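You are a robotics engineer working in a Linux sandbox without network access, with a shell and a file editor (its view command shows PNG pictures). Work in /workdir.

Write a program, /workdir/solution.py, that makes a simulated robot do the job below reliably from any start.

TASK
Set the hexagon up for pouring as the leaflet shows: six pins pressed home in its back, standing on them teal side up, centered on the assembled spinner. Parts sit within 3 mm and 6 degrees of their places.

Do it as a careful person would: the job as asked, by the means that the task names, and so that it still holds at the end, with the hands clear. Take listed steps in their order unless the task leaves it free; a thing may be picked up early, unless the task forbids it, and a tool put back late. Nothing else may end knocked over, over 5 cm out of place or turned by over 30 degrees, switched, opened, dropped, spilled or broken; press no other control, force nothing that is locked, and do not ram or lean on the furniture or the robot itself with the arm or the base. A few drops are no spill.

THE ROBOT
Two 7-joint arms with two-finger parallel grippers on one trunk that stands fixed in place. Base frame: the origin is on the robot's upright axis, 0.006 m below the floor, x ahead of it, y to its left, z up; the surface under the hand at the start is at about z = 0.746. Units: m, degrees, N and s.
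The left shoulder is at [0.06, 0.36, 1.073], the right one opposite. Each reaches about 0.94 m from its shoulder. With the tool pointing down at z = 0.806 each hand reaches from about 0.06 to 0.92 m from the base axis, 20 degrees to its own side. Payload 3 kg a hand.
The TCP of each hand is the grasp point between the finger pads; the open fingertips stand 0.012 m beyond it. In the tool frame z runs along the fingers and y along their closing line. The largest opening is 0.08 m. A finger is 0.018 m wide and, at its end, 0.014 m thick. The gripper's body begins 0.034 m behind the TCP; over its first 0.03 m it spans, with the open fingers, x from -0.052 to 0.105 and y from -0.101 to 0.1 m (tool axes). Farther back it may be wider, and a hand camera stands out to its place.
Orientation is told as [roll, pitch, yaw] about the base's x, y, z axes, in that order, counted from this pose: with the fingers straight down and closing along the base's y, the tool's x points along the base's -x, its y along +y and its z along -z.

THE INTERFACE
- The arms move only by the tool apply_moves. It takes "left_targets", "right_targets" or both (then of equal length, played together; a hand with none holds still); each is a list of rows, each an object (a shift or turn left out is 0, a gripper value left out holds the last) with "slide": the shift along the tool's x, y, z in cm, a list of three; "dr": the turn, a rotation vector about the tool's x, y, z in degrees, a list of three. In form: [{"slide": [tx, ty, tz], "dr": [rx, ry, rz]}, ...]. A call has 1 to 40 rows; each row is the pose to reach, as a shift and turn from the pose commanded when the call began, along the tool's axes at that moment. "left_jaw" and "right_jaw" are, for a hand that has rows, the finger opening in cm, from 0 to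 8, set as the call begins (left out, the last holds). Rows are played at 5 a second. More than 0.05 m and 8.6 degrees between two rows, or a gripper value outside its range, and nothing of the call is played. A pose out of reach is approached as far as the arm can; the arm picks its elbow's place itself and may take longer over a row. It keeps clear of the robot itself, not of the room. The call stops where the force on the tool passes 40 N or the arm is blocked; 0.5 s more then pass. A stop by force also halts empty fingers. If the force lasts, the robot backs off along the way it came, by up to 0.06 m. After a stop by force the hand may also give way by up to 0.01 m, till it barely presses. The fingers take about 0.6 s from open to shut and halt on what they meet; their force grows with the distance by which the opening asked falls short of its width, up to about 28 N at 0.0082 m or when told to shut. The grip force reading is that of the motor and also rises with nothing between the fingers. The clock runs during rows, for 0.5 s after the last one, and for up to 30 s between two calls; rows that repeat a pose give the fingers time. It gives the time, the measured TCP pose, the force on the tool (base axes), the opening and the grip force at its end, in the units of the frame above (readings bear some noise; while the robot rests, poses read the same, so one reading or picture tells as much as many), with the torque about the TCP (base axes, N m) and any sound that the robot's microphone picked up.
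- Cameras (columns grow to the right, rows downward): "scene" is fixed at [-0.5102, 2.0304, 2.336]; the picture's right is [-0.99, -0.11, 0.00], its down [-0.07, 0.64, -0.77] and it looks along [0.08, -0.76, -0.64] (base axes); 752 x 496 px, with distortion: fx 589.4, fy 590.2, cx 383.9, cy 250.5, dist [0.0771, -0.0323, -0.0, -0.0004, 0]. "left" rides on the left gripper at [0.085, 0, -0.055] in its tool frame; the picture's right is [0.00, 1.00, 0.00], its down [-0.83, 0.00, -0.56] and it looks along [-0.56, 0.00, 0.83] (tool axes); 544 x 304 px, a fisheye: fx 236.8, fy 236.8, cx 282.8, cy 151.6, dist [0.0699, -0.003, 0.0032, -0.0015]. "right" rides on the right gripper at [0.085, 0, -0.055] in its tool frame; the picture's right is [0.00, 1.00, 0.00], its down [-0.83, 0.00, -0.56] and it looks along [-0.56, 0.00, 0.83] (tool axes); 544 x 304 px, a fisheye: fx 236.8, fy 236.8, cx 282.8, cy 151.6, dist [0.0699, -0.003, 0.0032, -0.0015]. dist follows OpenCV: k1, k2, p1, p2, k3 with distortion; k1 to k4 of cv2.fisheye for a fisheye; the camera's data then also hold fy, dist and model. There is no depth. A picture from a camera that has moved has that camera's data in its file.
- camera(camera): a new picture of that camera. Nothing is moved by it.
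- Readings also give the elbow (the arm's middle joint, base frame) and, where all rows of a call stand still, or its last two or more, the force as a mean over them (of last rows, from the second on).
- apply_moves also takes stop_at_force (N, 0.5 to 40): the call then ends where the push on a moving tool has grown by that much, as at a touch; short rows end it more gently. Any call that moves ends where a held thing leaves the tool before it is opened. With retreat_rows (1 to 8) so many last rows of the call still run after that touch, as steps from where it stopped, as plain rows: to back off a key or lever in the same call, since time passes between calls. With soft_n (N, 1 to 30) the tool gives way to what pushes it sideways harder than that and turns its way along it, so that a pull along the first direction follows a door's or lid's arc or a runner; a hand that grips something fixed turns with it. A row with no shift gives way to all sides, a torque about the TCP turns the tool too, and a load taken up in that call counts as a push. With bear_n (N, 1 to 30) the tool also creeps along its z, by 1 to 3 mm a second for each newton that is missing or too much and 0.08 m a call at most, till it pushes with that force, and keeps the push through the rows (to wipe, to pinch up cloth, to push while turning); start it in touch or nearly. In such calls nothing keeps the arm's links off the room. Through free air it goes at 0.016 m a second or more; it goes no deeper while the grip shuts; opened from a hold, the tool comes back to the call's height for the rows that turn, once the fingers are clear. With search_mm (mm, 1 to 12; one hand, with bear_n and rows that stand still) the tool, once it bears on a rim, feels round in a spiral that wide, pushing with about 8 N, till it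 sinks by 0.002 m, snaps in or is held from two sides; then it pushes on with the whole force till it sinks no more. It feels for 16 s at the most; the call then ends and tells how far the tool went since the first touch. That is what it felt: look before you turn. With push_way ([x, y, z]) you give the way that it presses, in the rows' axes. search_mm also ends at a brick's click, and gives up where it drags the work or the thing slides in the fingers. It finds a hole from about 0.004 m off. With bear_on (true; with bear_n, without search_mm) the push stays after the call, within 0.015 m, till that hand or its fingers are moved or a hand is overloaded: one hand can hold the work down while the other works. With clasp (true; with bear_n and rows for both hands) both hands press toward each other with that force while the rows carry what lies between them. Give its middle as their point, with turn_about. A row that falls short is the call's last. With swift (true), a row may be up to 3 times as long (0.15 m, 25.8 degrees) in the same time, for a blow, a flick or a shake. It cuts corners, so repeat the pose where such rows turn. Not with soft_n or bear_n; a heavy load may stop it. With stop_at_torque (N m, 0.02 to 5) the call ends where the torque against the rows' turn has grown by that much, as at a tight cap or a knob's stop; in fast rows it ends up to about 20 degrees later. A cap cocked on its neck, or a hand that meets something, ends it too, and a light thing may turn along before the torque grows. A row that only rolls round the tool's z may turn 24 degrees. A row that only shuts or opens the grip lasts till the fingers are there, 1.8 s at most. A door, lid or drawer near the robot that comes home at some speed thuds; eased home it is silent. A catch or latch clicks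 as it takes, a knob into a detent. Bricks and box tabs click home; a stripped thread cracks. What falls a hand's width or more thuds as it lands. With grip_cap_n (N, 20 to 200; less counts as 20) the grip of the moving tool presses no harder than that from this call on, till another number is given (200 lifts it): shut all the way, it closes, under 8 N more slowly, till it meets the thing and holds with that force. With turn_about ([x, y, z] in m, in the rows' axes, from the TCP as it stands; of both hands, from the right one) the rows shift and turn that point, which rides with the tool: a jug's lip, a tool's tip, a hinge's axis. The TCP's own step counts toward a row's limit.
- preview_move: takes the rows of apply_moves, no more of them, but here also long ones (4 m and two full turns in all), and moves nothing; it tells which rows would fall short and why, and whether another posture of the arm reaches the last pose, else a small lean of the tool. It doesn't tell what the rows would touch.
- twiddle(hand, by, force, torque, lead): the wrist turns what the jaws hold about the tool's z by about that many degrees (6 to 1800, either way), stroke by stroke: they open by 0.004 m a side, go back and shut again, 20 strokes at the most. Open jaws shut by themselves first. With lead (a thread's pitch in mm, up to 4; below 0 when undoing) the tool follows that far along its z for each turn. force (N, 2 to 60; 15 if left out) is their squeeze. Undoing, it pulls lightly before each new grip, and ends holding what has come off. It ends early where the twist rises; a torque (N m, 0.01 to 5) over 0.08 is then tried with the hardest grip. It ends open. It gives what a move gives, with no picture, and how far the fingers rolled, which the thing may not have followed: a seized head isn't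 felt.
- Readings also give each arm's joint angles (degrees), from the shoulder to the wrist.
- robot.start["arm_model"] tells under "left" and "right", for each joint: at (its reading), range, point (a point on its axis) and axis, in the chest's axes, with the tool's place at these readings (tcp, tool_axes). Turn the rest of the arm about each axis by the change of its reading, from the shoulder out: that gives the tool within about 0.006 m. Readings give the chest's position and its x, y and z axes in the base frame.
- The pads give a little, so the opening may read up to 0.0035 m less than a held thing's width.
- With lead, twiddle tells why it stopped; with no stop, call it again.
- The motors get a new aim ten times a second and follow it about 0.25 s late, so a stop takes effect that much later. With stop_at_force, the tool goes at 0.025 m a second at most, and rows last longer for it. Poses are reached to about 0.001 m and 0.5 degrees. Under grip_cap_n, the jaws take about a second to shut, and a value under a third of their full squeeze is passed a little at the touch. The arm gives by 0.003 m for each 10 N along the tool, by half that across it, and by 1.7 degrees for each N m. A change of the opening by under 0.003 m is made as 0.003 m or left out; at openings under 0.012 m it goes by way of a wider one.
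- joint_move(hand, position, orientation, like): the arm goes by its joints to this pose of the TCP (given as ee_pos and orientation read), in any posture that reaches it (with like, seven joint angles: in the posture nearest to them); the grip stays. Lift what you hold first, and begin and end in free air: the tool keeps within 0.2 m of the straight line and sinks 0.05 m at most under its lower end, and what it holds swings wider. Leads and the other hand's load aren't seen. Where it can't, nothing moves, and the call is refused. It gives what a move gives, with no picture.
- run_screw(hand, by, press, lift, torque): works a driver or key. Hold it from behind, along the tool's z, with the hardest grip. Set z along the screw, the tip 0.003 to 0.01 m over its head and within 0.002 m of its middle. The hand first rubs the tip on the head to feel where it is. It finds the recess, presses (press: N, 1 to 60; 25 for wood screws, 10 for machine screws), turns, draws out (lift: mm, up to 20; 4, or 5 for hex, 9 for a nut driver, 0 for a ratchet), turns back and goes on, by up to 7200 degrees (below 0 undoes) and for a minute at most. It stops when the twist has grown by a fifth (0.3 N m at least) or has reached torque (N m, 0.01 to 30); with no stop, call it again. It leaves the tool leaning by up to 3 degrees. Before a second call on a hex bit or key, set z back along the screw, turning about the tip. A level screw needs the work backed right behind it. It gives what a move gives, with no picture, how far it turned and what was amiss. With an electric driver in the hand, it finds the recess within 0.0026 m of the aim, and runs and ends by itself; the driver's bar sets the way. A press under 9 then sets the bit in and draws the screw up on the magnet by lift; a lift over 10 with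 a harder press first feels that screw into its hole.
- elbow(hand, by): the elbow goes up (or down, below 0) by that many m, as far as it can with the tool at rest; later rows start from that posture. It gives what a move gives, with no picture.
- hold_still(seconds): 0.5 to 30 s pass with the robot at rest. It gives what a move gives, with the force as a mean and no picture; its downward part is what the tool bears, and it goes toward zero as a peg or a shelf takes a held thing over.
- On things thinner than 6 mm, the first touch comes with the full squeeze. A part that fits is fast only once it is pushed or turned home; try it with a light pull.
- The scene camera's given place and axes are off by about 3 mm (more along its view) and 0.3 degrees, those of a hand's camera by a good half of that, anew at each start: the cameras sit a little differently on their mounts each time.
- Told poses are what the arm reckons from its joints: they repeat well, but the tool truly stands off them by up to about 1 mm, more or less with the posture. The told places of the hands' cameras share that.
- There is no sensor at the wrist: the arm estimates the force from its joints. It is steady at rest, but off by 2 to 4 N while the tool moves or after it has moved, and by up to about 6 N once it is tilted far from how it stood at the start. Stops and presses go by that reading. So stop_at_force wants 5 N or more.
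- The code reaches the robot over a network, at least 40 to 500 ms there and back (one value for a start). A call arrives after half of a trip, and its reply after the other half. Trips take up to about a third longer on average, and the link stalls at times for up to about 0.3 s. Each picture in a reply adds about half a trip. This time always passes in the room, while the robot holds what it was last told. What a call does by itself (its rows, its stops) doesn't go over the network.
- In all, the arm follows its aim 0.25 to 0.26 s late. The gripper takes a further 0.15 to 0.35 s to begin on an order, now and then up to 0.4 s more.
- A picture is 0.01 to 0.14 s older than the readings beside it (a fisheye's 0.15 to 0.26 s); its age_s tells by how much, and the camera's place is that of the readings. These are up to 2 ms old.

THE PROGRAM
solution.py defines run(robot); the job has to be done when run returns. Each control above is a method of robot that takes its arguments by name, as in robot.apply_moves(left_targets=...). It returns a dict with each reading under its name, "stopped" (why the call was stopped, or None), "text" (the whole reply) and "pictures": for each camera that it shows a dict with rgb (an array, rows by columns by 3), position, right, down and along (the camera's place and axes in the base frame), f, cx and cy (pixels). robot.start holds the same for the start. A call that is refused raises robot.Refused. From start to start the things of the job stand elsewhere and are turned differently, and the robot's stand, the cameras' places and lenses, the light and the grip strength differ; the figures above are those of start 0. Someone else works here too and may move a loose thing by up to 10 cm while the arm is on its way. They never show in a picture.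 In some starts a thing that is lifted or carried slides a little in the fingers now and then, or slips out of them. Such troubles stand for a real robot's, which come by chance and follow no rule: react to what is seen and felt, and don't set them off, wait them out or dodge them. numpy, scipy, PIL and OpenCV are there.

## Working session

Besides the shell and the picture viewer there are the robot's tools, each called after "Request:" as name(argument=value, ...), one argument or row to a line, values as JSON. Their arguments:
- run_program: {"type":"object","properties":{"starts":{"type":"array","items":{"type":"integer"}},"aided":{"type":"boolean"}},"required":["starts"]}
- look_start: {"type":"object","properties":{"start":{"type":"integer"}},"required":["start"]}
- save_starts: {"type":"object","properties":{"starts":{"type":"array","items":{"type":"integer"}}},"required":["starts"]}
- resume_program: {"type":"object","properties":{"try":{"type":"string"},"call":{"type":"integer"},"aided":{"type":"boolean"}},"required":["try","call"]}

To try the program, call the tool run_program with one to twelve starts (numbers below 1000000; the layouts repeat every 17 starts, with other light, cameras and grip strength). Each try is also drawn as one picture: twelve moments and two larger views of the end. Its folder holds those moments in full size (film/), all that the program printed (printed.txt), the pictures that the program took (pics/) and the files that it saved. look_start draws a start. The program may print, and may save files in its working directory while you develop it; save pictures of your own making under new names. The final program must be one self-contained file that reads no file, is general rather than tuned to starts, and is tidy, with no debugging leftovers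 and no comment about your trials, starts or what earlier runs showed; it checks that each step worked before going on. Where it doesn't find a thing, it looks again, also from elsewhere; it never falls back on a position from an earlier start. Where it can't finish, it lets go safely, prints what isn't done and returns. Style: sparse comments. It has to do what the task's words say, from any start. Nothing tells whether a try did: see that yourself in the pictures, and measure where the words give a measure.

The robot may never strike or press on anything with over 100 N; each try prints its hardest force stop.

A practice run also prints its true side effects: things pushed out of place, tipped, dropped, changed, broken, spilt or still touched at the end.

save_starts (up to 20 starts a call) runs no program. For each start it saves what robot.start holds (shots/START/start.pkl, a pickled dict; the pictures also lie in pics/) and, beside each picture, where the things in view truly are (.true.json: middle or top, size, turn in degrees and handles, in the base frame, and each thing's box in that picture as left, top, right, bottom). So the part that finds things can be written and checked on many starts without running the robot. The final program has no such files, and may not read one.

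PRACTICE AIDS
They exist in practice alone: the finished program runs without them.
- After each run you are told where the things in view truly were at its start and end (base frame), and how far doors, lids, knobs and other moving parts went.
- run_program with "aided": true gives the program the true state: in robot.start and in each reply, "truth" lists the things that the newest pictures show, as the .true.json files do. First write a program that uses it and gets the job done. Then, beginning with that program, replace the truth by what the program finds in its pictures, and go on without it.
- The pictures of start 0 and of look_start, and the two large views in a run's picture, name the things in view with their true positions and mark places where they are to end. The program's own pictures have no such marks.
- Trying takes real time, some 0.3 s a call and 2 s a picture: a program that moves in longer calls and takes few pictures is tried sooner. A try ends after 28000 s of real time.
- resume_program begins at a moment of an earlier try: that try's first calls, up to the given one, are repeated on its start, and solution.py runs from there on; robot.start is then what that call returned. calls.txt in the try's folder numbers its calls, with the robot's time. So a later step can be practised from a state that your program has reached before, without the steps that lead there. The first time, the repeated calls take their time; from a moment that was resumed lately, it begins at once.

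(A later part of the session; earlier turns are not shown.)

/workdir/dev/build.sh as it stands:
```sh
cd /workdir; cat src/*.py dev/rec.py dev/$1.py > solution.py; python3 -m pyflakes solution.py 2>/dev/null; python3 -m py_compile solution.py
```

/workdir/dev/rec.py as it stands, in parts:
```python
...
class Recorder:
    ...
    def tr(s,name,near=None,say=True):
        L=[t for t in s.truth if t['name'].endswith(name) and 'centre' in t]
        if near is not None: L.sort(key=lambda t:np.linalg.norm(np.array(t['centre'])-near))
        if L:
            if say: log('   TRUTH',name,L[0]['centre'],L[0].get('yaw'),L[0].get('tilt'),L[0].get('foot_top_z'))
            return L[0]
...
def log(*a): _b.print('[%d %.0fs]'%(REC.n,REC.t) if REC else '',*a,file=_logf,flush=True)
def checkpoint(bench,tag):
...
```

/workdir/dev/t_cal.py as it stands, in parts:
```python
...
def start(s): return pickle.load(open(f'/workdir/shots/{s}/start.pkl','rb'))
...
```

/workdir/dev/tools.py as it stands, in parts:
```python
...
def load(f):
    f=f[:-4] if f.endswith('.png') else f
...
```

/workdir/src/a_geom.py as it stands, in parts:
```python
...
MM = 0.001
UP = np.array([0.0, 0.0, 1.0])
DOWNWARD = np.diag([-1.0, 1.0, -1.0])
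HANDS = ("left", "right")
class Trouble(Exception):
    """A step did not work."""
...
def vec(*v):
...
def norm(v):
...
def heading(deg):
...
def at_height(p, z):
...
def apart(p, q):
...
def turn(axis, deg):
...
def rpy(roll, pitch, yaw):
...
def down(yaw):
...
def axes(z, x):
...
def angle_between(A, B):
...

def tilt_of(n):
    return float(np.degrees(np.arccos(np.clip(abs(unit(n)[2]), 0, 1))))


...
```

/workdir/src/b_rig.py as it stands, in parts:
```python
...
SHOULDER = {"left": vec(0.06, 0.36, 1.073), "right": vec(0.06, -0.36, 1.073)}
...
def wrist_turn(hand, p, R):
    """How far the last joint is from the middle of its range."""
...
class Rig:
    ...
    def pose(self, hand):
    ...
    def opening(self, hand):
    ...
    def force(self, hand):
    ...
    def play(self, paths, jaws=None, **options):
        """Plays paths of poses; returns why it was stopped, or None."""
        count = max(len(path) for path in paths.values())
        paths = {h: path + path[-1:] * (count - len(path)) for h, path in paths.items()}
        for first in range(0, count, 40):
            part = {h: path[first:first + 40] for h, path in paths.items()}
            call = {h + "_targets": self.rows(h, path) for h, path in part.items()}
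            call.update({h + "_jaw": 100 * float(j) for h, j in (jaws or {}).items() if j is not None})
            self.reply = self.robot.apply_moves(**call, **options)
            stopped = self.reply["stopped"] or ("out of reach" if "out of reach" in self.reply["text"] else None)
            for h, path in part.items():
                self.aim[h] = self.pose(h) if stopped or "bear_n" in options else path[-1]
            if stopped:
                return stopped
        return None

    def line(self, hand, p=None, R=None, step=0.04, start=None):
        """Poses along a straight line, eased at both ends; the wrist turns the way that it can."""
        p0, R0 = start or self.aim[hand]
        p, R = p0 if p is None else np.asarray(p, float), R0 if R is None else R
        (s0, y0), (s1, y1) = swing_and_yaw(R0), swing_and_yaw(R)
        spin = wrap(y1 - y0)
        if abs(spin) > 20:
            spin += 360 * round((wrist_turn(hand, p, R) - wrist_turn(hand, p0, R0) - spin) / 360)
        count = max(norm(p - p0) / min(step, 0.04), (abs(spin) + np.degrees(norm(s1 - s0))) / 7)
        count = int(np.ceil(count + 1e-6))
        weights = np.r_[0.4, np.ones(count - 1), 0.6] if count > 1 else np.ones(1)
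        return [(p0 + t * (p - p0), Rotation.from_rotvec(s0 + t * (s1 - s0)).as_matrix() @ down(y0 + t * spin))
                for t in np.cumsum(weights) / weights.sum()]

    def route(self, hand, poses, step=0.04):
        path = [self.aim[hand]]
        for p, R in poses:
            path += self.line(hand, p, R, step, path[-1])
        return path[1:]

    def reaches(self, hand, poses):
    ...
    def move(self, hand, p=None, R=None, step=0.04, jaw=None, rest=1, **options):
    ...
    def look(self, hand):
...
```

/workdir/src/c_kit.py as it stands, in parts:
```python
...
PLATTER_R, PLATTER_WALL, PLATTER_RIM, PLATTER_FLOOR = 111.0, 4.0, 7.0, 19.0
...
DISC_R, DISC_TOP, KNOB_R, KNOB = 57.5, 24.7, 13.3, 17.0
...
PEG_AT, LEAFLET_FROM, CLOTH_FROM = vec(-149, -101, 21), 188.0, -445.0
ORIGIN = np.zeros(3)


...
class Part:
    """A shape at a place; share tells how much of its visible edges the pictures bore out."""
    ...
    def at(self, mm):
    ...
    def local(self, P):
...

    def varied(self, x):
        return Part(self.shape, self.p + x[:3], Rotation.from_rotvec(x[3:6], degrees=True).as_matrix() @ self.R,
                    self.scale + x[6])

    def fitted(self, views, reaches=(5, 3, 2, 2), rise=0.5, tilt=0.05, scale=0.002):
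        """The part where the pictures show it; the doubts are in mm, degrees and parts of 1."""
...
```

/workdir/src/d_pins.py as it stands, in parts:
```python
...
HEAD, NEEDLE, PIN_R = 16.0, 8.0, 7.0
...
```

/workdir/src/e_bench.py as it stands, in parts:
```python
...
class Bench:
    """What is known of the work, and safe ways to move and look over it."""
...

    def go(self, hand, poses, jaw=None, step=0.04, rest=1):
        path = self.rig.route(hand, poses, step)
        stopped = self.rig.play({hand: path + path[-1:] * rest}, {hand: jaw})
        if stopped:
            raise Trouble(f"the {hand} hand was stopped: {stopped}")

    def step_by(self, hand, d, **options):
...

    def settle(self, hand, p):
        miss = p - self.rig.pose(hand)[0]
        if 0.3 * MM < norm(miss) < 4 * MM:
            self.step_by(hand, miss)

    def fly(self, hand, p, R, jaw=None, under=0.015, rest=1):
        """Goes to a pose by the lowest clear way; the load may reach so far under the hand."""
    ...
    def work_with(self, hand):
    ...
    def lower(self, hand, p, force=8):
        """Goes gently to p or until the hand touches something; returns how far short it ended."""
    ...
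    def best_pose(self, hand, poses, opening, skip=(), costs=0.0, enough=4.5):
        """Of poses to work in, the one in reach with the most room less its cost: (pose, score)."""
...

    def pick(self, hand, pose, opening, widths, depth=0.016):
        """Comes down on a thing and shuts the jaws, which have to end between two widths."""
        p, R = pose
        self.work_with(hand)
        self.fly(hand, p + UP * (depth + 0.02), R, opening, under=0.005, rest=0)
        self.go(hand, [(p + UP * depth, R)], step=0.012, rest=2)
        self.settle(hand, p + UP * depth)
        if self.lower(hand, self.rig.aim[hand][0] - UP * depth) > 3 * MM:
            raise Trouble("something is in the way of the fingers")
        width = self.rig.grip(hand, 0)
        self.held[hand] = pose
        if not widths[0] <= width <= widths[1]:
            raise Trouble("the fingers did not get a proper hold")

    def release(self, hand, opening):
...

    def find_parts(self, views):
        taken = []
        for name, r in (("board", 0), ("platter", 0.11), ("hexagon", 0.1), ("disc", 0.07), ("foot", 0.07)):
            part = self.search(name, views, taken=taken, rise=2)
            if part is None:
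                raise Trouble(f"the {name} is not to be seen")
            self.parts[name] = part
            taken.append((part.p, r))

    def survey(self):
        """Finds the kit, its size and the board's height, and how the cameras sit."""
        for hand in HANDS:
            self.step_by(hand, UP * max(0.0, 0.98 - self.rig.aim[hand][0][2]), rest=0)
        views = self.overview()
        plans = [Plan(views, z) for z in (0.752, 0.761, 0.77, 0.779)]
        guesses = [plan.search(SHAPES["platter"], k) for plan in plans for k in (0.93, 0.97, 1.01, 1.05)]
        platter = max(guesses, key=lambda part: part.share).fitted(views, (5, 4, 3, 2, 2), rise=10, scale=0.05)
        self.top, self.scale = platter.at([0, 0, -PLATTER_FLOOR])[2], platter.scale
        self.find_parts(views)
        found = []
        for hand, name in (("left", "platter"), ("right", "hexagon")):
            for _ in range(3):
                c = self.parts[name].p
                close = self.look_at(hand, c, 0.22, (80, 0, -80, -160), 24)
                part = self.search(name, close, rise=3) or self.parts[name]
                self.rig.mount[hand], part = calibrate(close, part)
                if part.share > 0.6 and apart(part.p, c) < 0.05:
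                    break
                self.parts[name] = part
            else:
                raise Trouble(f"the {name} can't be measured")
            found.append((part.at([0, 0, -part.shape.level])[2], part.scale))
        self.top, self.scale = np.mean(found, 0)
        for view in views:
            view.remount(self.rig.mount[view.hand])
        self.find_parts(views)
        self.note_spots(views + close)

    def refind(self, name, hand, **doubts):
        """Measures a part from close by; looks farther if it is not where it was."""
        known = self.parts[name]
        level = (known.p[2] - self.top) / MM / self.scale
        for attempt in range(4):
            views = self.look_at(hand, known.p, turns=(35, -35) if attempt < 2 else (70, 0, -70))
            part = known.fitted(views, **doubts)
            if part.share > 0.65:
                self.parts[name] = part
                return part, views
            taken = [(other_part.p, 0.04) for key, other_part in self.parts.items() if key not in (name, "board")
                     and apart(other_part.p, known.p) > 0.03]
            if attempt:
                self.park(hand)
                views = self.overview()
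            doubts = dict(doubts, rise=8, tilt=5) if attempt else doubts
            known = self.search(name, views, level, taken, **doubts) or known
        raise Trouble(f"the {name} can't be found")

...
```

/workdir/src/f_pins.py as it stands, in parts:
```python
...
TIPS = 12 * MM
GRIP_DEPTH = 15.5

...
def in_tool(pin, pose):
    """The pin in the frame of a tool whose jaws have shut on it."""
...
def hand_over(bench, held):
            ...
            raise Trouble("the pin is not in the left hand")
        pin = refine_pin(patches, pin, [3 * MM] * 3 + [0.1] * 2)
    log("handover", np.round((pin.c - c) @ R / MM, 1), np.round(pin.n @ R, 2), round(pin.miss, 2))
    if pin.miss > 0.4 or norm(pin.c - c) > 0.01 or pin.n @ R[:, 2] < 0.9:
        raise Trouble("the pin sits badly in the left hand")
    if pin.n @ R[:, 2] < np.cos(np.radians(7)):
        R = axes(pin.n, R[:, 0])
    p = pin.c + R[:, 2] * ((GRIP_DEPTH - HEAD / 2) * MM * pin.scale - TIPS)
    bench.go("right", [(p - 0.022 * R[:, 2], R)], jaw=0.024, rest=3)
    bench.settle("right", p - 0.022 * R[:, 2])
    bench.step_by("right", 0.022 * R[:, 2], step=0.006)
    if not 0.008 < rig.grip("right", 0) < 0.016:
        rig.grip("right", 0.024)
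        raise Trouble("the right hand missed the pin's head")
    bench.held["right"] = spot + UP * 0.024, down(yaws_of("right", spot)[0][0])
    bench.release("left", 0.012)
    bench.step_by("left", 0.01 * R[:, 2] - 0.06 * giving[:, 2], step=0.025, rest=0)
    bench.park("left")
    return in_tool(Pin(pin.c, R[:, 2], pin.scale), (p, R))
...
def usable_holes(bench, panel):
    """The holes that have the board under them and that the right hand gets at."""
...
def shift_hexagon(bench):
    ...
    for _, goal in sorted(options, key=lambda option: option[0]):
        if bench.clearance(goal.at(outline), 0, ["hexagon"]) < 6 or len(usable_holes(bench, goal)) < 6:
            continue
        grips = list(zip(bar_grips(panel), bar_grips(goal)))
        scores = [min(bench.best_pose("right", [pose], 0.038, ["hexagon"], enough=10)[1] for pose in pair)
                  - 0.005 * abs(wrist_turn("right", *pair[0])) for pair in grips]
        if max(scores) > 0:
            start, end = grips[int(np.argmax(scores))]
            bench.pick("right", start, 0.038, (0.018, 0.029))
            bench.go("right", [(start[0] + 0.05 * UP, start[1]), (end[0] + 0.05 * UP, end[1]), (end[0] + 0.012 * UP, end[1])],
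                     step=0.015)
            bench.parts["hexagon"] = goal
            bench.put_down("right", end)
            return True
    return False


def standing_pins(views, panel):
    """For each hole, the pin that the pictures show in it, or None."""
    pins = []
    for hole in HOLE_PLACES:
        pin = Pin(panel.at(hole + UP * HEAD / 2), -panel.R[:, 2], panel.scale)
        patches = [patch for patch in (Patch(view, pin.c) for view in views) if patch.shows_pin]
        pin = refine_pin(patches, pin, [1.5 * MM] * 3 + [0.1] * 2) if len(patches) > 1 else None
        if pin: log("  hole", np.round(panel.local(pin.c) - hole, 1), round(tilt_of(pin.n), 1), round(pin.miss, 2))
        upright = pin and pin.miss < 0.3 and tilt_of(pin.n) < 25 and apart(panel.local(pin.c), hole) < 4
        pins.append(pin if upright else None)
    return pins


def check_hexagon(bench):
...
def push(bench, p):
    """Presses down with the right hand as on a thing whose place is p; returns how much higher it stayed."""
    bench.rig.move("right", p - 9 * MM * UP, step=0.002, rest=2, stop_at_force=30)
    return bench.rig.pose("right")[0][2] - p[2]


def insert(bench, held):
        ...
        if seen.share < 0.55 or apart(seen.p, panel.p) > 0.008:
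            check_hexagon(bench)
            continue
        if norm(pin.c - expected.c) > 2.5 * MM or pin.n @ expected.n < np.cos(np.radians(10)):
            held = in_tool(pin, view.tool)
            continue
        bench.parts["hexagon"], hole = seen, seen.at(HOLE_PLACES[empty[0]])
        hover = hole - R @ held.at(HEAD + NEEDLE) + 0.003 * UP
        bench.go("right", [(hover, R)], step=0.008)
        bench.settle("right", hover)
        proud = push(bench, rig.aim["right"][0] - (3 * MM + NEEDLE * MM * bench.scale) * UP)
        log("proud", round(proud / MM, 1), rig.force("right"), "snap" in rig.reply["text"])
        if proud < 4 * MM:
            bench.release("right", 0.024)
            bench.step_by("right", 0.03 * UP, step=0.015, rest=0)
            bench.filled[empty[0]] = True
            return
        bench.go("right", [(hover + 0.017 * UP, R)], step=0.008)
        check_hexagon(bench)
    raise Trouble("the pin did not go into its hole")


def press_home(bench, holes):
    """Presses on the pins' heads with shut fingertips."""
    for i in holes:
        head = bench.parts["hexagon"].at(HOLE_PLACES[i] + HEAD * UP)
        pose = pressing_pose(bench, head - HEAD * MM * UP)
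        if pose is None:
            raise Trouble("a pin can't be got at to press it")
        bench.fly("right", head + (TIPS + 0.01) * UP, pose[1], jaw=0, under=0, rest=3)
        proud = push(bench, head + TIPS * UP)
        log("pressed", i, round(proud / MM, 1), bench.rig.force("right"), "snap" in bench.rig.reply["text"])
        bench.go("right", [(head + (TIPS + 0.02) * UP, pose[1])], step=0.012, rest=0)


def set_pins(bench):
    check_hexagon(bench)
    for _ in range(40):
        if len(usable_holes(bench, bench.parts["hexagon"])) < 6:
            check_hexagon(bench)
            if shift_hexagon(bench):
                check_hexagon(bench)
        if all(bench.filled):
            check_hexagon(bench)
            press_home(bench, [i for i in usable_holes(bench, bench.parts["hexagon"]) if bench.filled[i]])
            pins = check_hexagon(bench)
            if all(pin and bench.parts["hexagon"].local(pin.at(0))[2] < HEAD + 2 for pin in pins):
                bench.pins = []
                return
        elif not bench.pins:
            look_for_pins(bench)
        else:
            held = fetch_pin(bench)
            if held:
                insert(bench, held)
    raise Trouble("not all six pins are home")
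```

View /workdir/m.png

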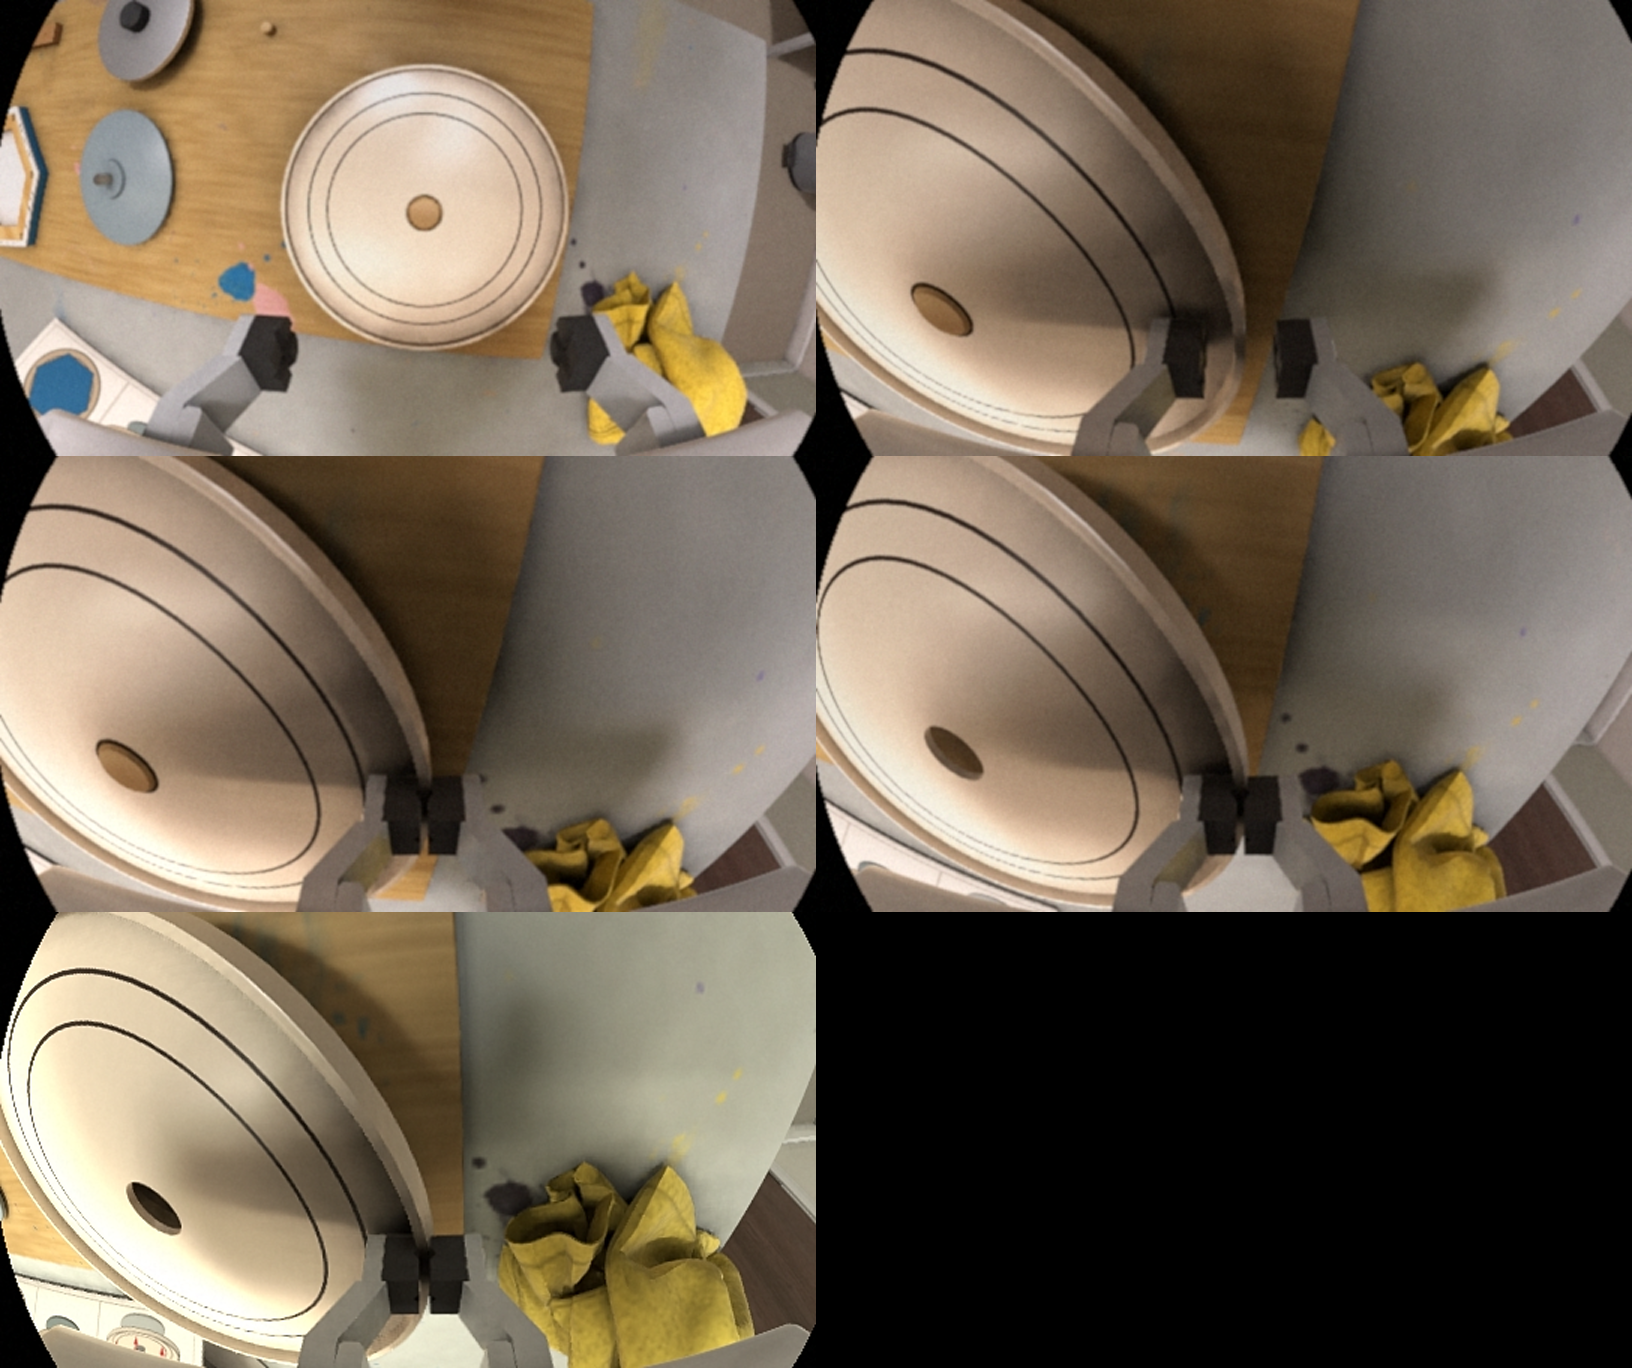

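```bash
cd /workdir && python3 - <<'E'
import re
def sub(f,a,b,n=1):
    s=open(f).read(); assert s.count(a)>=1,(f,a); open(f,'w').write(s.replace(a,b) if n==0 else s.replace(a,b,n))
f='src/b_rig.py'
sub(f,'''            for h, path in part.items():
                self.aim[h] = self.pose(h) if stopped or "bear_n" in options else path[-1]
            if stopped:
                return stopped
        return None

    def line(self, hand, p=None, R=None, step=0.04, start=None):
        """Poses along a straight line, eased at both ends; the wrist turns the way that it can."""
        p0, R0 = start or self.aim[hand]
        p, R = p0 if p is None else np.asarray(p, float), R0 if R is None else R
''','''            self.aim.update({h: self.pose(h) if "bear_n" in options else path[-1] for h, path in part.items()})
            if stopped:
                self.aim = {h: self.pose(h) for h in HANDS}
                return stopped
        return None

    def line(self, hand, p=None, R=None, step=0.04, start=None, about=ORIGIN):
        """Poses that take the tool's point about along a straight line; the wrist turns the way that it can."""
        p0, R0 = start or self.aim[hand]
        p, R = p0 if p is None else np.asarray(p, float), R0 if R is None else R
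''')
sub(f,'''        count = max(norm(p - p0) / min(step, 0.04), (abs(spin) + np.degrees(norm(s1 - s0))) / 7)
        count = int(np.ceil(count + 1e-6))
        weights = np.r_[0.4, np.ones(count - 1), 0.6] if count > 1 else np.ones(1)
        return [(p0 + t * (p - p0), Rotation.from_rotvec(s0 + t * (s1 - s0)).as_matrix() @ down(y0 + t * spin))
                for t in np.cumsum(weights) / weights.sum()]

    def route(self, hand, poses, step=0.04):
        path = [self.aim[hand]]
        for p, R in poses:
            path += self.line(hand, p, R, step, path[-1])
        return path[1:]
''','''        a, b = p0 + R0 @ about, p + R @ about
        count = max(norm(b - a) / step, (abs(spin) + np.degrees(norm(s1 - s0))) / min(7, 300 * step))
        count = int(np.ceil(count + 1e-6))
        weights = np.r_[0.4, np.ones(count - 1), 0.6] if count > 1 else np.ones(1)
        ts = np.cumsum(weights) / weights.sum()
        turns = [Rotation.from_rotvec(s0 + t * (s1 - s0)).as_matrix() @ down(y0 + t * spin) for t in ts]
        return [(a + t * (b - a) - Q @ about, Q) for t, Q in zip(ts, turns)]

    def route(self, hand, poses, step=0.04, about=ORIGIN):
        path = [self.aim[hand]]
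        for p, R in poses:
            path += self.line(hand, p, R, step, path[-1], about)
        return path[1:]
''')
sub('src/c_kit.py','ORIGIN = np.zeros(3)\n','')
sub('src/a_geom.py','UP = np.array([0.0, 0.0, 1.0])\n','ORIGIN, UP = np.zeros(3), np.array([0.0, 0.0, 1.0])\n')
sub('src/a_geom.py','''def tilt_of(n):''','''def levelling(n):
    """The smallest turn that stands n upright."""
    return turn(np.cross(n, UP), np.degrees(np.arccos(np.clip(n[2], -1, 1))))


def tilt_of(n):''')
sub('src/c_kit.py','''    def varied(self, x):''','''    def in_tool(self, pose):
        return Part(self.shape, (self.p - pose[0]) @ pose[1], pose[1].T @ self.R, self.scale, self.share)

    def in_room(self, pose):
        return Part(self.shape, pose[0] + pose[1] @ self.p, pose[1] @ self.R, self.scale, self.share)

    def turned(self, S, about):
        return Part(self.shape, about + S @ (self.p - about), S @ self.R, self.scale)

    def varied(self, x):''')
f='src/e_bench.py'
sub(f,'''    def go(self, hand, poses, jaw=None, step=0.04, rest=1):
        path = self.rig.route(hand, poses, step)
        stopped = self.rig.play({hand: path + path[-1:] * rest}, {hand: jaw})
        if stopped:
            raise Trouble(f"the {hand} hand was stopped: {stopped}")
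''','''    def go(self, hand, poses, jaw=None, step=0.04, rest=1, about=ORIGIN, within=2.5 * MM):
        """Moves through poses; if the last is not met within so much, once more from where the hand reads."""
        for _ in range(2):
            path = self.rig.route(hand, poses, step, about)
            stopped = self.rig.play({hand: path + path[-1:] * rest}, {hand: jaw})
            if stopped:
                raise Trouble(f"the {hand} hand was stopped: {stopped}")
            p, R = self.rig.pose(hand)
            if max(norm(p - path[-1][0]), angle_between(R, path[-1][1]) * MM) < within or poses is None:
                return
            self.rig.aim[hand], poses, step, within = (p, R), poses[-1:], 0.005, np.inf
'''.replace(' or poses is None',''))
sub(f,'''    def settle(self, hand, p):
        miss = p - self.rig.pose(hand)[0]
        if 0.3 * MM < norm(miss) < 4 * MM:
            self.step_by(hand, miss)

''','''    def go_exactly(self, hand, p, R, **options):
        self.go(hand, [(p, R)], within=0.4 * MM, **options)

''')
sub(f,'''    def pick(self, hand, pose, opening, widths, depth=0.016):
        """Comes down on a thing and shuts the jaws, which have to end between two widths."""
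        p, R = pose
        self.work_with(hand)
        self.fly(hand, p + UP * (depth + 0.02), R, opening, under=0.005, rest=0)
        self.go(hand, [(p + UP * depth, R)], step=0.012, rest=2)
        self.settle(hand, p + UP * depth)
        if self.lower(hand, self.rig.aim[hand][0] - UP * depth) > 3 * MM:
            raise Trouble("something is in the way of the fingers")
        width = self.rig.grip(hand, 0)
''','''    def pick(self, hand, pose, opening, widths, depth=0.016, name=None, squeeze=0.0):
        """Comes down on a thing and shuts the jaws, which have to end between two widths."""
        p, R = pose
        self.work_with(hand)
        self.fly(hand, p + UP * (depth + 0.02), R, opening, under=0.005, rest=2 * bool(name))
        if name:
            seen = self.parts[name].fitted([self.rig.look(hand)], (6, 4, 3, 2))
            log("last look", name, np.round((seen.p - self.parts[name].p) / MM, 1), round(seen.share, 2))
            if seen.share < 0.5 or apart(seen.p, self.parts[name].p) > 2.5 * MM:
                raise Trouble(f"the {name} has moved")
        self.go_exactly(hand, p + UP * depth, R, step=0.012)
        if self.lower(hand, p) > 3 * MM:
            raise Trouble("something is in the way of the fingers")
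        width = self.rig.grip(hand, squeeze)
        log("gripped", width)
''')
sub(f,'''    def find_parts(self, views):
        taken = []''','''    def find_parts(self, views, rise):
        taken = []''')
sub(f,"taken=taken, rise=2)","taken=taken, rise=rise)")
sub(f,'''platter.scale
        self.find_parts(views)''','''platter.scale
        self.find_parts(views, rise=2)''')
sub(f,'''        self.find_parts(views)
        self.note''','''        self.find_parts(views, rise=0.01)
        self.note''')
sub(f,'''    def refind(self, name, hand, **doubts):''','''    def refind(self, name, hand, slant=14, **doubts):''')
sub(f,'''turns=(35, -35) if attempt < 2 else (70, 0, -70))''','''turns=(35, -35) if attempt < 2 else (70, 0, -70), slant=slant)''')
f='src/f_pins.py'
sub(f,'GRIP_DEPTH = 15.5','GRIP_DEPTH = 14.5')
sub(f,'''    bench.go("right", [(p - 0.022 * R[:, 2], R)], jaw=0.024, rest=3)
    bench.settle("right", p - 0.022 * R[:, 2])
''','''    bench.go_exactly("right", p - 0.022 * R[:, 2], R, jaw=0.024, rest=2)
''')
sub(f,'''bench.pick("right", start, 0.038, (0.018, 0.029))''','''bench.pick("right", start, 0.038, (0.01, 0.029), name="hexagon", squeeze=0.011)''')
sub(f,"pin.miss < 0.3 and tilt_of(pin.n) < 25","pin.miss < 0.5 and tilt_of(pin.n) < 25")
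sub(f,'''    """Presses down with the right hand as on a thing whose place is p; returns how much higher it stayed."""
    bench.rig.move("right", p - 9 * MM * UP, step=0.002, rest=2, stop_at_force=30)
    return bench.rig.pose("right")[0][2] - p[2]
''','''    """Presses the right hand down toward p, harder step by step, until a pin snaps in or the push is firm."""
    rig = bench.rig
    for depth in np.arange(0, 14, 1.5) * MM:
        stopped = rig.move("right", p - depth * UP, step=0.002)
        proud = rig.pose("right")[0][2] - p[2]
        log("   push", round(depth / MM, 1), round(proud / MM, 1), rig.force("right"), "snap" in rig.reply["text"])
        if stopped or "snap" in rig.reply["text"] or rig.force("right")[2] > 29 or proud + depth > 11.5 * MM:
            break
    return proud
''')
sub(f,'''        bench.go("right", [(hover, R)], step=0.008)
        bench.settle("right", hover)
        proud = push(bench, rig.aim["right"][0] - (3 * MM + NEEDLE * MM * bench.scale) * UP)
        log("proud", round(proud / MM, 1), rig.force("right"), "snap" in rig.reply["text"])
        if proud < 4 * MM:
''','''        home = hover - (3 + NEEDLE * bench.scale) * MM * UP
        bench.go_exactly("right", hover, R, step=0.008)
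        short = bench.lower("right", home + 3 * MM * UP)
        log("short", round(short / MM, 1), rig.force("right"))
        if short < 3.5 * MM and push(bench, home) < 5 * MM:
''')
sub(f,'''        bench.fly("right", head + (TIPS + 0.01) * UP, pose[1], jaw=0, under=0, rest=3)
        proud = push(bench, head + TIPS * UP)
''','''        bench.fly("right", head + (TIPS + 0.02) * UP, pose[1], jaw=0, under=0, rest=0)
        bench.go_exactly("right", head + (TIPS + 0.007) * UP, pose[1], step=0.01)
        bench.lower("right", head + (TIPS - 0.004) * UP)
        log("touch", i, round((bench.rig.pose("right")[0][2] - TIPS - head[2]) / MM, 1), bench.rig.force("right"))
        proud = push(bench, head + (TIPS - 0.004) * UP)
''')
sub(f,'''            if all(pin and bench.parts["hexagon"].local(pin.at(0))[2] < HEAD + 2 for pin in pins):''','''            if all(pins):''')
sub(f,'''        if len(usable_holes(bench, bench.parts["hexagon"])) < 6:
            check_hexagon(bench)
''','''        if len(usable_holes(bench, bench.parts["hexagon"])) < 6:
''')
E
cat > src/g_spinner.py <<'E'


# ---------------------------------------------------------------- the spinner

SEAT = {"disc": 47.7, "platter": 53.0}
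RIM_LEAN = 25


def is_seated(bench, name):
    part = bench.parts[name]
    high = (part.p[2] - bench.top) / MM - SEAT[name] * bench.scale
    log("seated?", name, round(high, 1), round(tilt_of(part.R[:, 2]), 1), np.round((part.p - bench.parts["foot"].p) / MM, 1), round(part.share, 2))
    return abs(high) < 2.5 and tilt_of(part.R[:, 2]) < 3 and apart(part.p, bench.parts["foot"].p) < 0.03


def knob_grips(disc):
    return [(disc.at((KNOB - 1.5) * UP), disc.R @ rpy(0, pitch, yaw), 0.1 * abs(pitch))
            for pitch in (0, -20, 20) for yaw in range(0, 360, 20)]


def rim_grips(platter):
    """Slanted pinches across the rim, which bear the platter's weight far better than upright ones."""
    grips = []
    for out in heading(np.arange(0, 360, 15)):
        along = -UP * np.cos(np.radians(RIM_LEAN)) - out * np.sin(np.radians(RIM_LEAN))
        across = np.cross(np.cross(UP, out), along)
        across *= np.sign(across @ out)
        c = platter.at(out * (PLATTER_R - PLATTER_WALL) + UP * PLATTER_RIM)
        c = c + platter.R @ (across * 4 * MM + along * (6.5 * MM * platter.scale - TIPS))
        grips += [(c, platter.R @ axes(along, side * np.cross(UP, out)), 0.0) for side in (1, -1)]
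    return grips


def placing(held, R, c):
    """The pose, turned like R, in which a held part lies level with its middle at c."""
    R = levelling(R @ held.R[:, 2]) @ R
    return c - R @ held.p, R


def plan_transfer(bench, name, grips, opening, target):
    """The hand, its grip and its turn at the target that have the most room, with little turning in between."""
    part, plans = bench.parts[name], []
    spins = vec(0, 30, -30, 60, -60, 90, -90)
    for hand in HANDS:
        for p, R, cost in grips:
            first = bench.best_pose(hand, [(p, R)], opening, [name], enough=15)[1]
            if first > 0:
                poses = [placing(part.in_tool((p, R)), turn(UP, a) @ R, target) for a in spins]
                costs = [0.03 * abs(a) + 0.02 * abs(wrist_turn(hand, *pose)) for a, pose in zip(spins, poses)]
                end, second = bench.best_pose(hand, poses, opening, [name, "foot", "disc"], np.array(costs), enough=15)
                stretch = apart(p, SHOULDER[hand]) + (apart(end[0], SHOULDER[hand]) if end else 0)
                plans.append((first + second - cost - 0.02 * abs(wrist_turn(hand, p, R)) - 10 * stretch, hand, (p, R), end))
    best = max(plans, key=lambda plan: plan[0], default=None)
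    if best is None or best[3] is None:
        raise Trouble(f"the {name} can't be got at")
    return best[1], best[2], best[3][1]


def look_at_held(bench, hand, held):
    """Measures how a part sits in the hand; it may have sagged or slid."""
    view = bench.rig.look(hand)
    expected, (p, R) = held.in_room(view.tool), view.tool
    best = expected.fitted([view], (8, 6, 4, 3, 2), rise=4, tilt=4)
    for axis, a in [(axis, sign * a) for a in (5, 10, 15) for axis in R.T for sign in (1, -1)]:
        if best.share > 0.75:
            break
        fit = expected.turned(turn(axis, a), p).fitted([view], (8, 6, 4, 3, 2), rise=4, tilt=4)
        best = max(best, fit, key=lambda part: part.share)
    log("in hand", np.round((best.p - expected.p) / MM, 1), round(tilt_of(best.R[:, 2]), 1), round(best.share, 2), bench.rig.opening(hand))
    if best.share < 0.5:
        raise Trouble("the part is no longer in the hand")
    return best.in_tool(view.tool)


def seat(bench, name, hand, held, R, target, offset=ORIGIN):
    """Lines a held part up over its seat and lowers it; tells whether it went down all the way."""
    over = target + 0.024 * UP
    for _ in range(4):
        p, R = placing(held, R, over)
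        bench.go_exactly(hand, p, R, step=0.015, about=held.p, rest=2)
        held = look_at_held(bench, hand, held)
        now = held.in_room(bench.rig.pose(hand))
        if norm(now.p - over) < 1.5 * MM and tilt_of(now.R[:, 2]) < 1.5:
            break
    p, R = placing(held, R, target + offset)
    bench.go_exactly(hand, p + 0.021 * UP, R, step=0.005)
    short = bench.lower(hand, p - 0.5 * MM * UP, force=6)
    log("lowered, short", round(short / MM, 1), bench.rig.force(hand))
    held = look_at_held(bench, hand, held)
    now = held.in_room(bench.rig.pose(hand))
    log("now", np.round((now.p - target) / MM, 1), round(tilt_of(now.R[:, 2]), 1))
    return now.p[2] - target[2] < 3 * MM, held


def mount(bench, name, base, grips_of, opening, widths):
    """Sets the disc on the foot's spindle, or the platter on the disc's knob."""
    def nearest(name):
        return min(HANDS, key=lambda h: apart(bench.parts[name].p, SHOULDER[h]) + 0.12 * (h == "right"))

    for _ in range(3):
        if apart(bench.parts[name].p, bench.parts[base].p) < 0.03:
            bench.refind(name, nearest(name), rise=4, tilt=4)
            if is_seated(bench, name):
                return
        else:
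            bench.refind(base, nearest(base), slant=0)
            bench.refind(name, nearest(name), slant=0)
        part = bench.parts[name]
        target = at_height(bench.parts[base].p, bench.top + SEAT[name] * MM * bench.scale)
        hand, grip, R = plan_transfer(bench, name, grips_of(part), opening, target)
        bench.pick(hand, grip, opening, widths, name=name)
        held = part.in_tool(bench.rig.pose(hand))
        high = target[2] + 0.04
        bench.go(hand, [(grip[0] + UP * (high - part.p[2]), grip[1])], step=0.008, rest=2)
        held = look_at_held(bench, hand, held)
        bench.go(hand, [placing(held, bench.rig.aim[hand][1], at_height(part.p, high)), placing(held, R, at_height(target, high))],
                 step=0.015, about=held.p, rest=0)
        for offset in OFFSETS[name]:
            log("offset", offset)
            down_all_the_way, held = seat(bench, name, hand, held, R, target, vec(*offset, 0) * MM)
            REC.tr(name), REC.tr(base)
        bench.parts[name] = held.in_room(bench.rig.pose(hand))
        bench.release(hand, opening)
        bench.step_by(hand, 0.04 * UP, step=0.015, rest=0)
    raise Trouble(f"the {name} is not seated")


def mount_disc(bench):
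    mount(bench, "disc", "foot", knob_grips, 0.046, (0.02, 0.03))


def mount_platter(bench):
    mount(bench, "platter", "disc", rim_grips, 0.02, (0.0015, 0.013))
E
cat > dev/ex12.py <<'E'

OFFSETS={'disc':[(0,0),(1.5,0),(0,3),(-4.5,0),(0,0)],'platter':[(0,0),(1.5,0),(0,3),(-4.5,0),(0,0)]}
def run(robot):
    global REC
    REC=Recorder(robot); bench=Bench(REC)
    try:
        bench.survey(); log('survey',bench.top,bench.scale); checkpoint(bench,'survey')
        for step in (mount_disc,mount_platter):
            step(bench); 
            for n in('foot','disc','platter'): log(n,bench.parts[n].p); REC.tr(n)
            checkpoint(bench,step.__name__)
    except Exception: log(_tb.format_exc())
E
sh dev/build.sh ex12; python3 - <<'E'
import pickle
s=pickle.load(open('/workdir/shots/0/start.pkl','rb'))
for j in s['arm_model']['left']['joints'] if 'joints' in s['arm_model']['left'] else [s['arm_model']['left']]: print(j)
E
```

```text
{'at': [20.92, -0.66, 6.79, 130.49, 0.09, 50.19, 27.69], 'range': [[-164.0, 164.0], [-99.0, 99.0], [-164.0, 164.0], [6.0, 174.0], [-164.0, 164.0], [-33.0, 179.0], [-209.0, 119.0]], 'point': [[0.06, 0.36, 0.0], [0.06, 0.36, 0.0], [0.0566, 0.3613, 0.316], [0.1296, 0.3229, 0.3169], [0.4376, 0.1614, 0.1343], [0.4376, 0.1614, 0.1343], [0.5155, 0.1206, 0.0273]], 'axis': [[0.0, 0.0, -1.0], [0.3571, 0.9341, 0.0], [0.0108, -0.0041, -0.9999], [0.4651, 0.8853, 0.0014], [-0.6803, 0.3564, 0.6405], [0.4642, 0.8857, 0.0002], [0.0002, -0.0003, 1.0]], 'slides': [False, False, False, False, False, False, False], 'tcp': [0.5155, 0.1206, -0.0727], 'tool_axes': [[-1.0, -0.0005, 0.0002], [-0.0005, 1.0, 0.0003], [-0.0002, 0.0003, -1.0]]}
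```

```bash
cd /workdir && ls src dev/ex12.py && sh dev/build.sh ex12 && grep -n "settle" src/*.py; tail -15 solution.py; sed -n '/def go(/,/def fly/p' src/e_bench.py
```

```text
dev/ex12.py

src:
a_geom.py
b_rig.py
c_kit.py
d_pins.py
e_bench.py
f_pins.py
g_spinner.py
    import base64; d=_pickle.loads(base64.b64decode(blob))
    bench.rig.mount=d.pop('mount'); bench.parts={n:Part(SHAPES[v[0]],*v[1:]) for n,v in d.pop('parts').items()}; bench.pins=[Pin(*p) for p in d.pop('pins')]
    bench.__dict__.update(d)

OFFSETS={'disc':[(0,0),(1.5,0),(0,3),(-4.5,0),(0,0)],'platter':[(0,0),(1.5,0),(0,3),(-4.5,0),(0,0)]}
def run(robot):
    global REC
    REC=Recorder(robot); bench=Bench(REC)
    try:
        bench.survey(); log('survey',bench.top,bench.scale); checkpoint(bench,'survey')
        for step in (mount_disc,mount_platter):
            step(bench); 
            for n in('foot','disc','platter'): log(n,bench.parts[n].p); REC.tr(n)
            checkpoint(bench,step.__name__)
    except Exception: log(_tb.format_exc())
    def go(self, hand, poses, jaw=None, step=0.04, rest=1, about=ORIGIN, within=2.5 * MM):
        """Moves through poses; if the last is not met within so much, once more from where the hand reads."""
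        for _ in range(2):
            path = self.rig.route(hand, poses, step, about)
            stopped = self.rig.play({hand: path + path[-1:] * rest}, {hand: jaw})
            if stopped:
                raise Trouble(f"the {hand} hand was stopped: {stopped}")
            p, R = self.rig.pose(hand)
            if max(norm(p - path[-1][0]), angle_between(R, path[-1][1]) * MM) < within:
                return
            self.rig.aim[hand], poses, step, within = (p, R), poses[-1:], 0.005, np.inf

    def step_by(self, hand, d, **options):
        p, R = self.rig.aim[hand]
        self.go(hand, [(p + d, R)], **options)

    def go_exactly(self, hand, p, R, **options):
        self.go(hand, [(p, R)], within=0.4 * MM, **options)

    def fly(self, hand, p, R, jaw=None, under=0.015, rest=1):
```

Request:
run_program(
  starts=[0,24],
  aided=true,
)

```text
start 0: the program ran to its end; ended at 172 s after 101 calls; force stops 0; side effects: none; picture: runs/019_start0/film.png
truly, at the start (base frame, m): spinner foot middle [0.563, 0.016, 0.774], turned -97.0 degrees; small turntable disc middle [0.417, 0.054, 0.775], turned 82.0 degrees; round drip platter middle [0.599, 0.313, 0.775], turned -97.0 degrees; small hexagon panel middle [0.549, -0.219, 0.762], turned -150.0 degrees; jumbo pin middle [0.337, -0.095, 0.753], turned 180.0 degrees; jumbo pin middle [0.328, -0.141, 0.753], turned -95.0 degrees; jumbo pin middle [0.376, -0.2, 0.769], turned 83.0 degrees; jumbo pin middle [0.341, -0.234, 0.761], turned 128.0 degrees; jumbo pin middle [0.383, -0.323, 0.761], turned -145.0 degrees; jumbo pin middle [0.414, -0.373, 0.761], turned -145.0 degrees; spinner kit board middle [0.524, 0.021, 0.761], turned -97.0 degrees; spinner leaflet middle [0.91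, -0.017, 0.879], turned -117.0 degrees
truly, at the end (base frame, m): spinner foot middle [0.563, 0.016, 0.774], turned -97.0 degrees; small turntable disc middle [0.563, 0.016, 0.798], turned 82.0 degrees; round drip platter middle [0.589, 0.308, 0.781], turned -97.0 degrees; small hexagon panel middle [0.549, -0.219, 0.762], turned -150.0 degrees; jumbo pin middle [0.337, -0.095, 0.753], turned 180.0 degrees; jumbo pin middle [0.328, -0.141, 0.753], turned -88.0 degrees; jumbo pin middle [0.376, -0.2, 0.769], turned 83.0 degrees; jumbo pin middle [0.341, -0.234, 0.761], turned 128.0 degrees; jumbo pin middle [0.383, -0.323, 0.761], turned -145.0 degrees; jumbo pin middle [0.414, -0.373, 0.761], turned -145.0 degrees; spinner kit board middle [0.524, 0.021, 0.761], turned -97.0 degrees; rumpled yellow t-shirt middle [0.765, 0.547, 0.783], its own corners (two of the hem, then the upper outer ends) [[0.775, 0.626, 0.748], [0.777, 0.553, 0.748], [0.668, 0.511, 0.748], [0.854, 0.592, 0.748]], the middle of its top edge [0.743, 0.467, 0.751], 19% lying open

start 24: the program ran to its end; ended at 257 s after 154 calls; force stops 0; side effects: none; picture: runs/019_start24/film.png
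truly, at the start (base frame, m): spinner foot middle [0.618, 0.035, 0.767], turned -85.0 degrees; small turntable disc middle [0.441, 0.067, 0.768], turned -74.0 degrees; round drip platter middle [0.593, 0.343, 0.768], turned -85.0 degrees; small hexagon panel middle [0.678, -0.236, 0.755], turned -90.0 degrees; jumbo pin middle [0.463, 0.197, 0.753], turned 64.0 degrees; jumbo pin middle [0.439, -0.178, 0.753], turned 57.0 degrees; jumbo pin middle [0.441, -0.224, 0.753], turned 167.0 degrees; jumbo pin middle [0.519, -0.245, 0.753], turned -77.0 degrees; jumbo pin middle [0.48, -0.3, 0.762], turned 95.0 degrees; jumbo pin middle [0.599, -0.371, 0.753], turned 128.0 degrees; spinner kit board middle [0.578, 0.032, 0.753], turned -85.0 degrees; rumpled yellow t-shirt middle [0.711, 0.595, 0.774], its own corners (two of the hem, then the upper outer ends) [[0.705, 0.674, 0.74], [0.721, 0.603, 0.74], [0.623, 0.54, 0.739], [0.79, 0.656, 0.739]], the middle of its top edge [0.705, 0.511, 0.743], 19% lying open
truly, at the end (base frame, m): spinner foot middle [0.618, 0.035, 0.767], turned -85.0 degrees; small turntable disc middle [0.618, 0.035, 0.792], turned -74.0 degrees; round drip platter middle [0.617, 0.035, 0.802], turned -83.0 degrees; small hexagon panel middle [0.678, -0.236, 0.755], turned -90.0 degrees; jumbo pin middle [0.462, 0.198, 0.753], turned 145.0 degrees; jumbo pin middle [0.438, -0.177, 0.753], turned 137.0 degrees; jumbo pin middle [0.441, -0.225, 0.753], turned -113.0 degrees; jumbo pin middle [0.517, -0.245, 0.753], turned -157.0 degrees; jumbo pin middle [0.48, -0.3, 0.762], turned 95.0 degrees; jumbo pin middle [0.598, -0.372, 0.753], turned -152.0 degrees; spinner kit board middle [0.578, 0.032, 0.753], turned -85.0 degrees; spinner leaflet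 middle [0.893, 0.066, 0.871], turned -84.0 degrees
```

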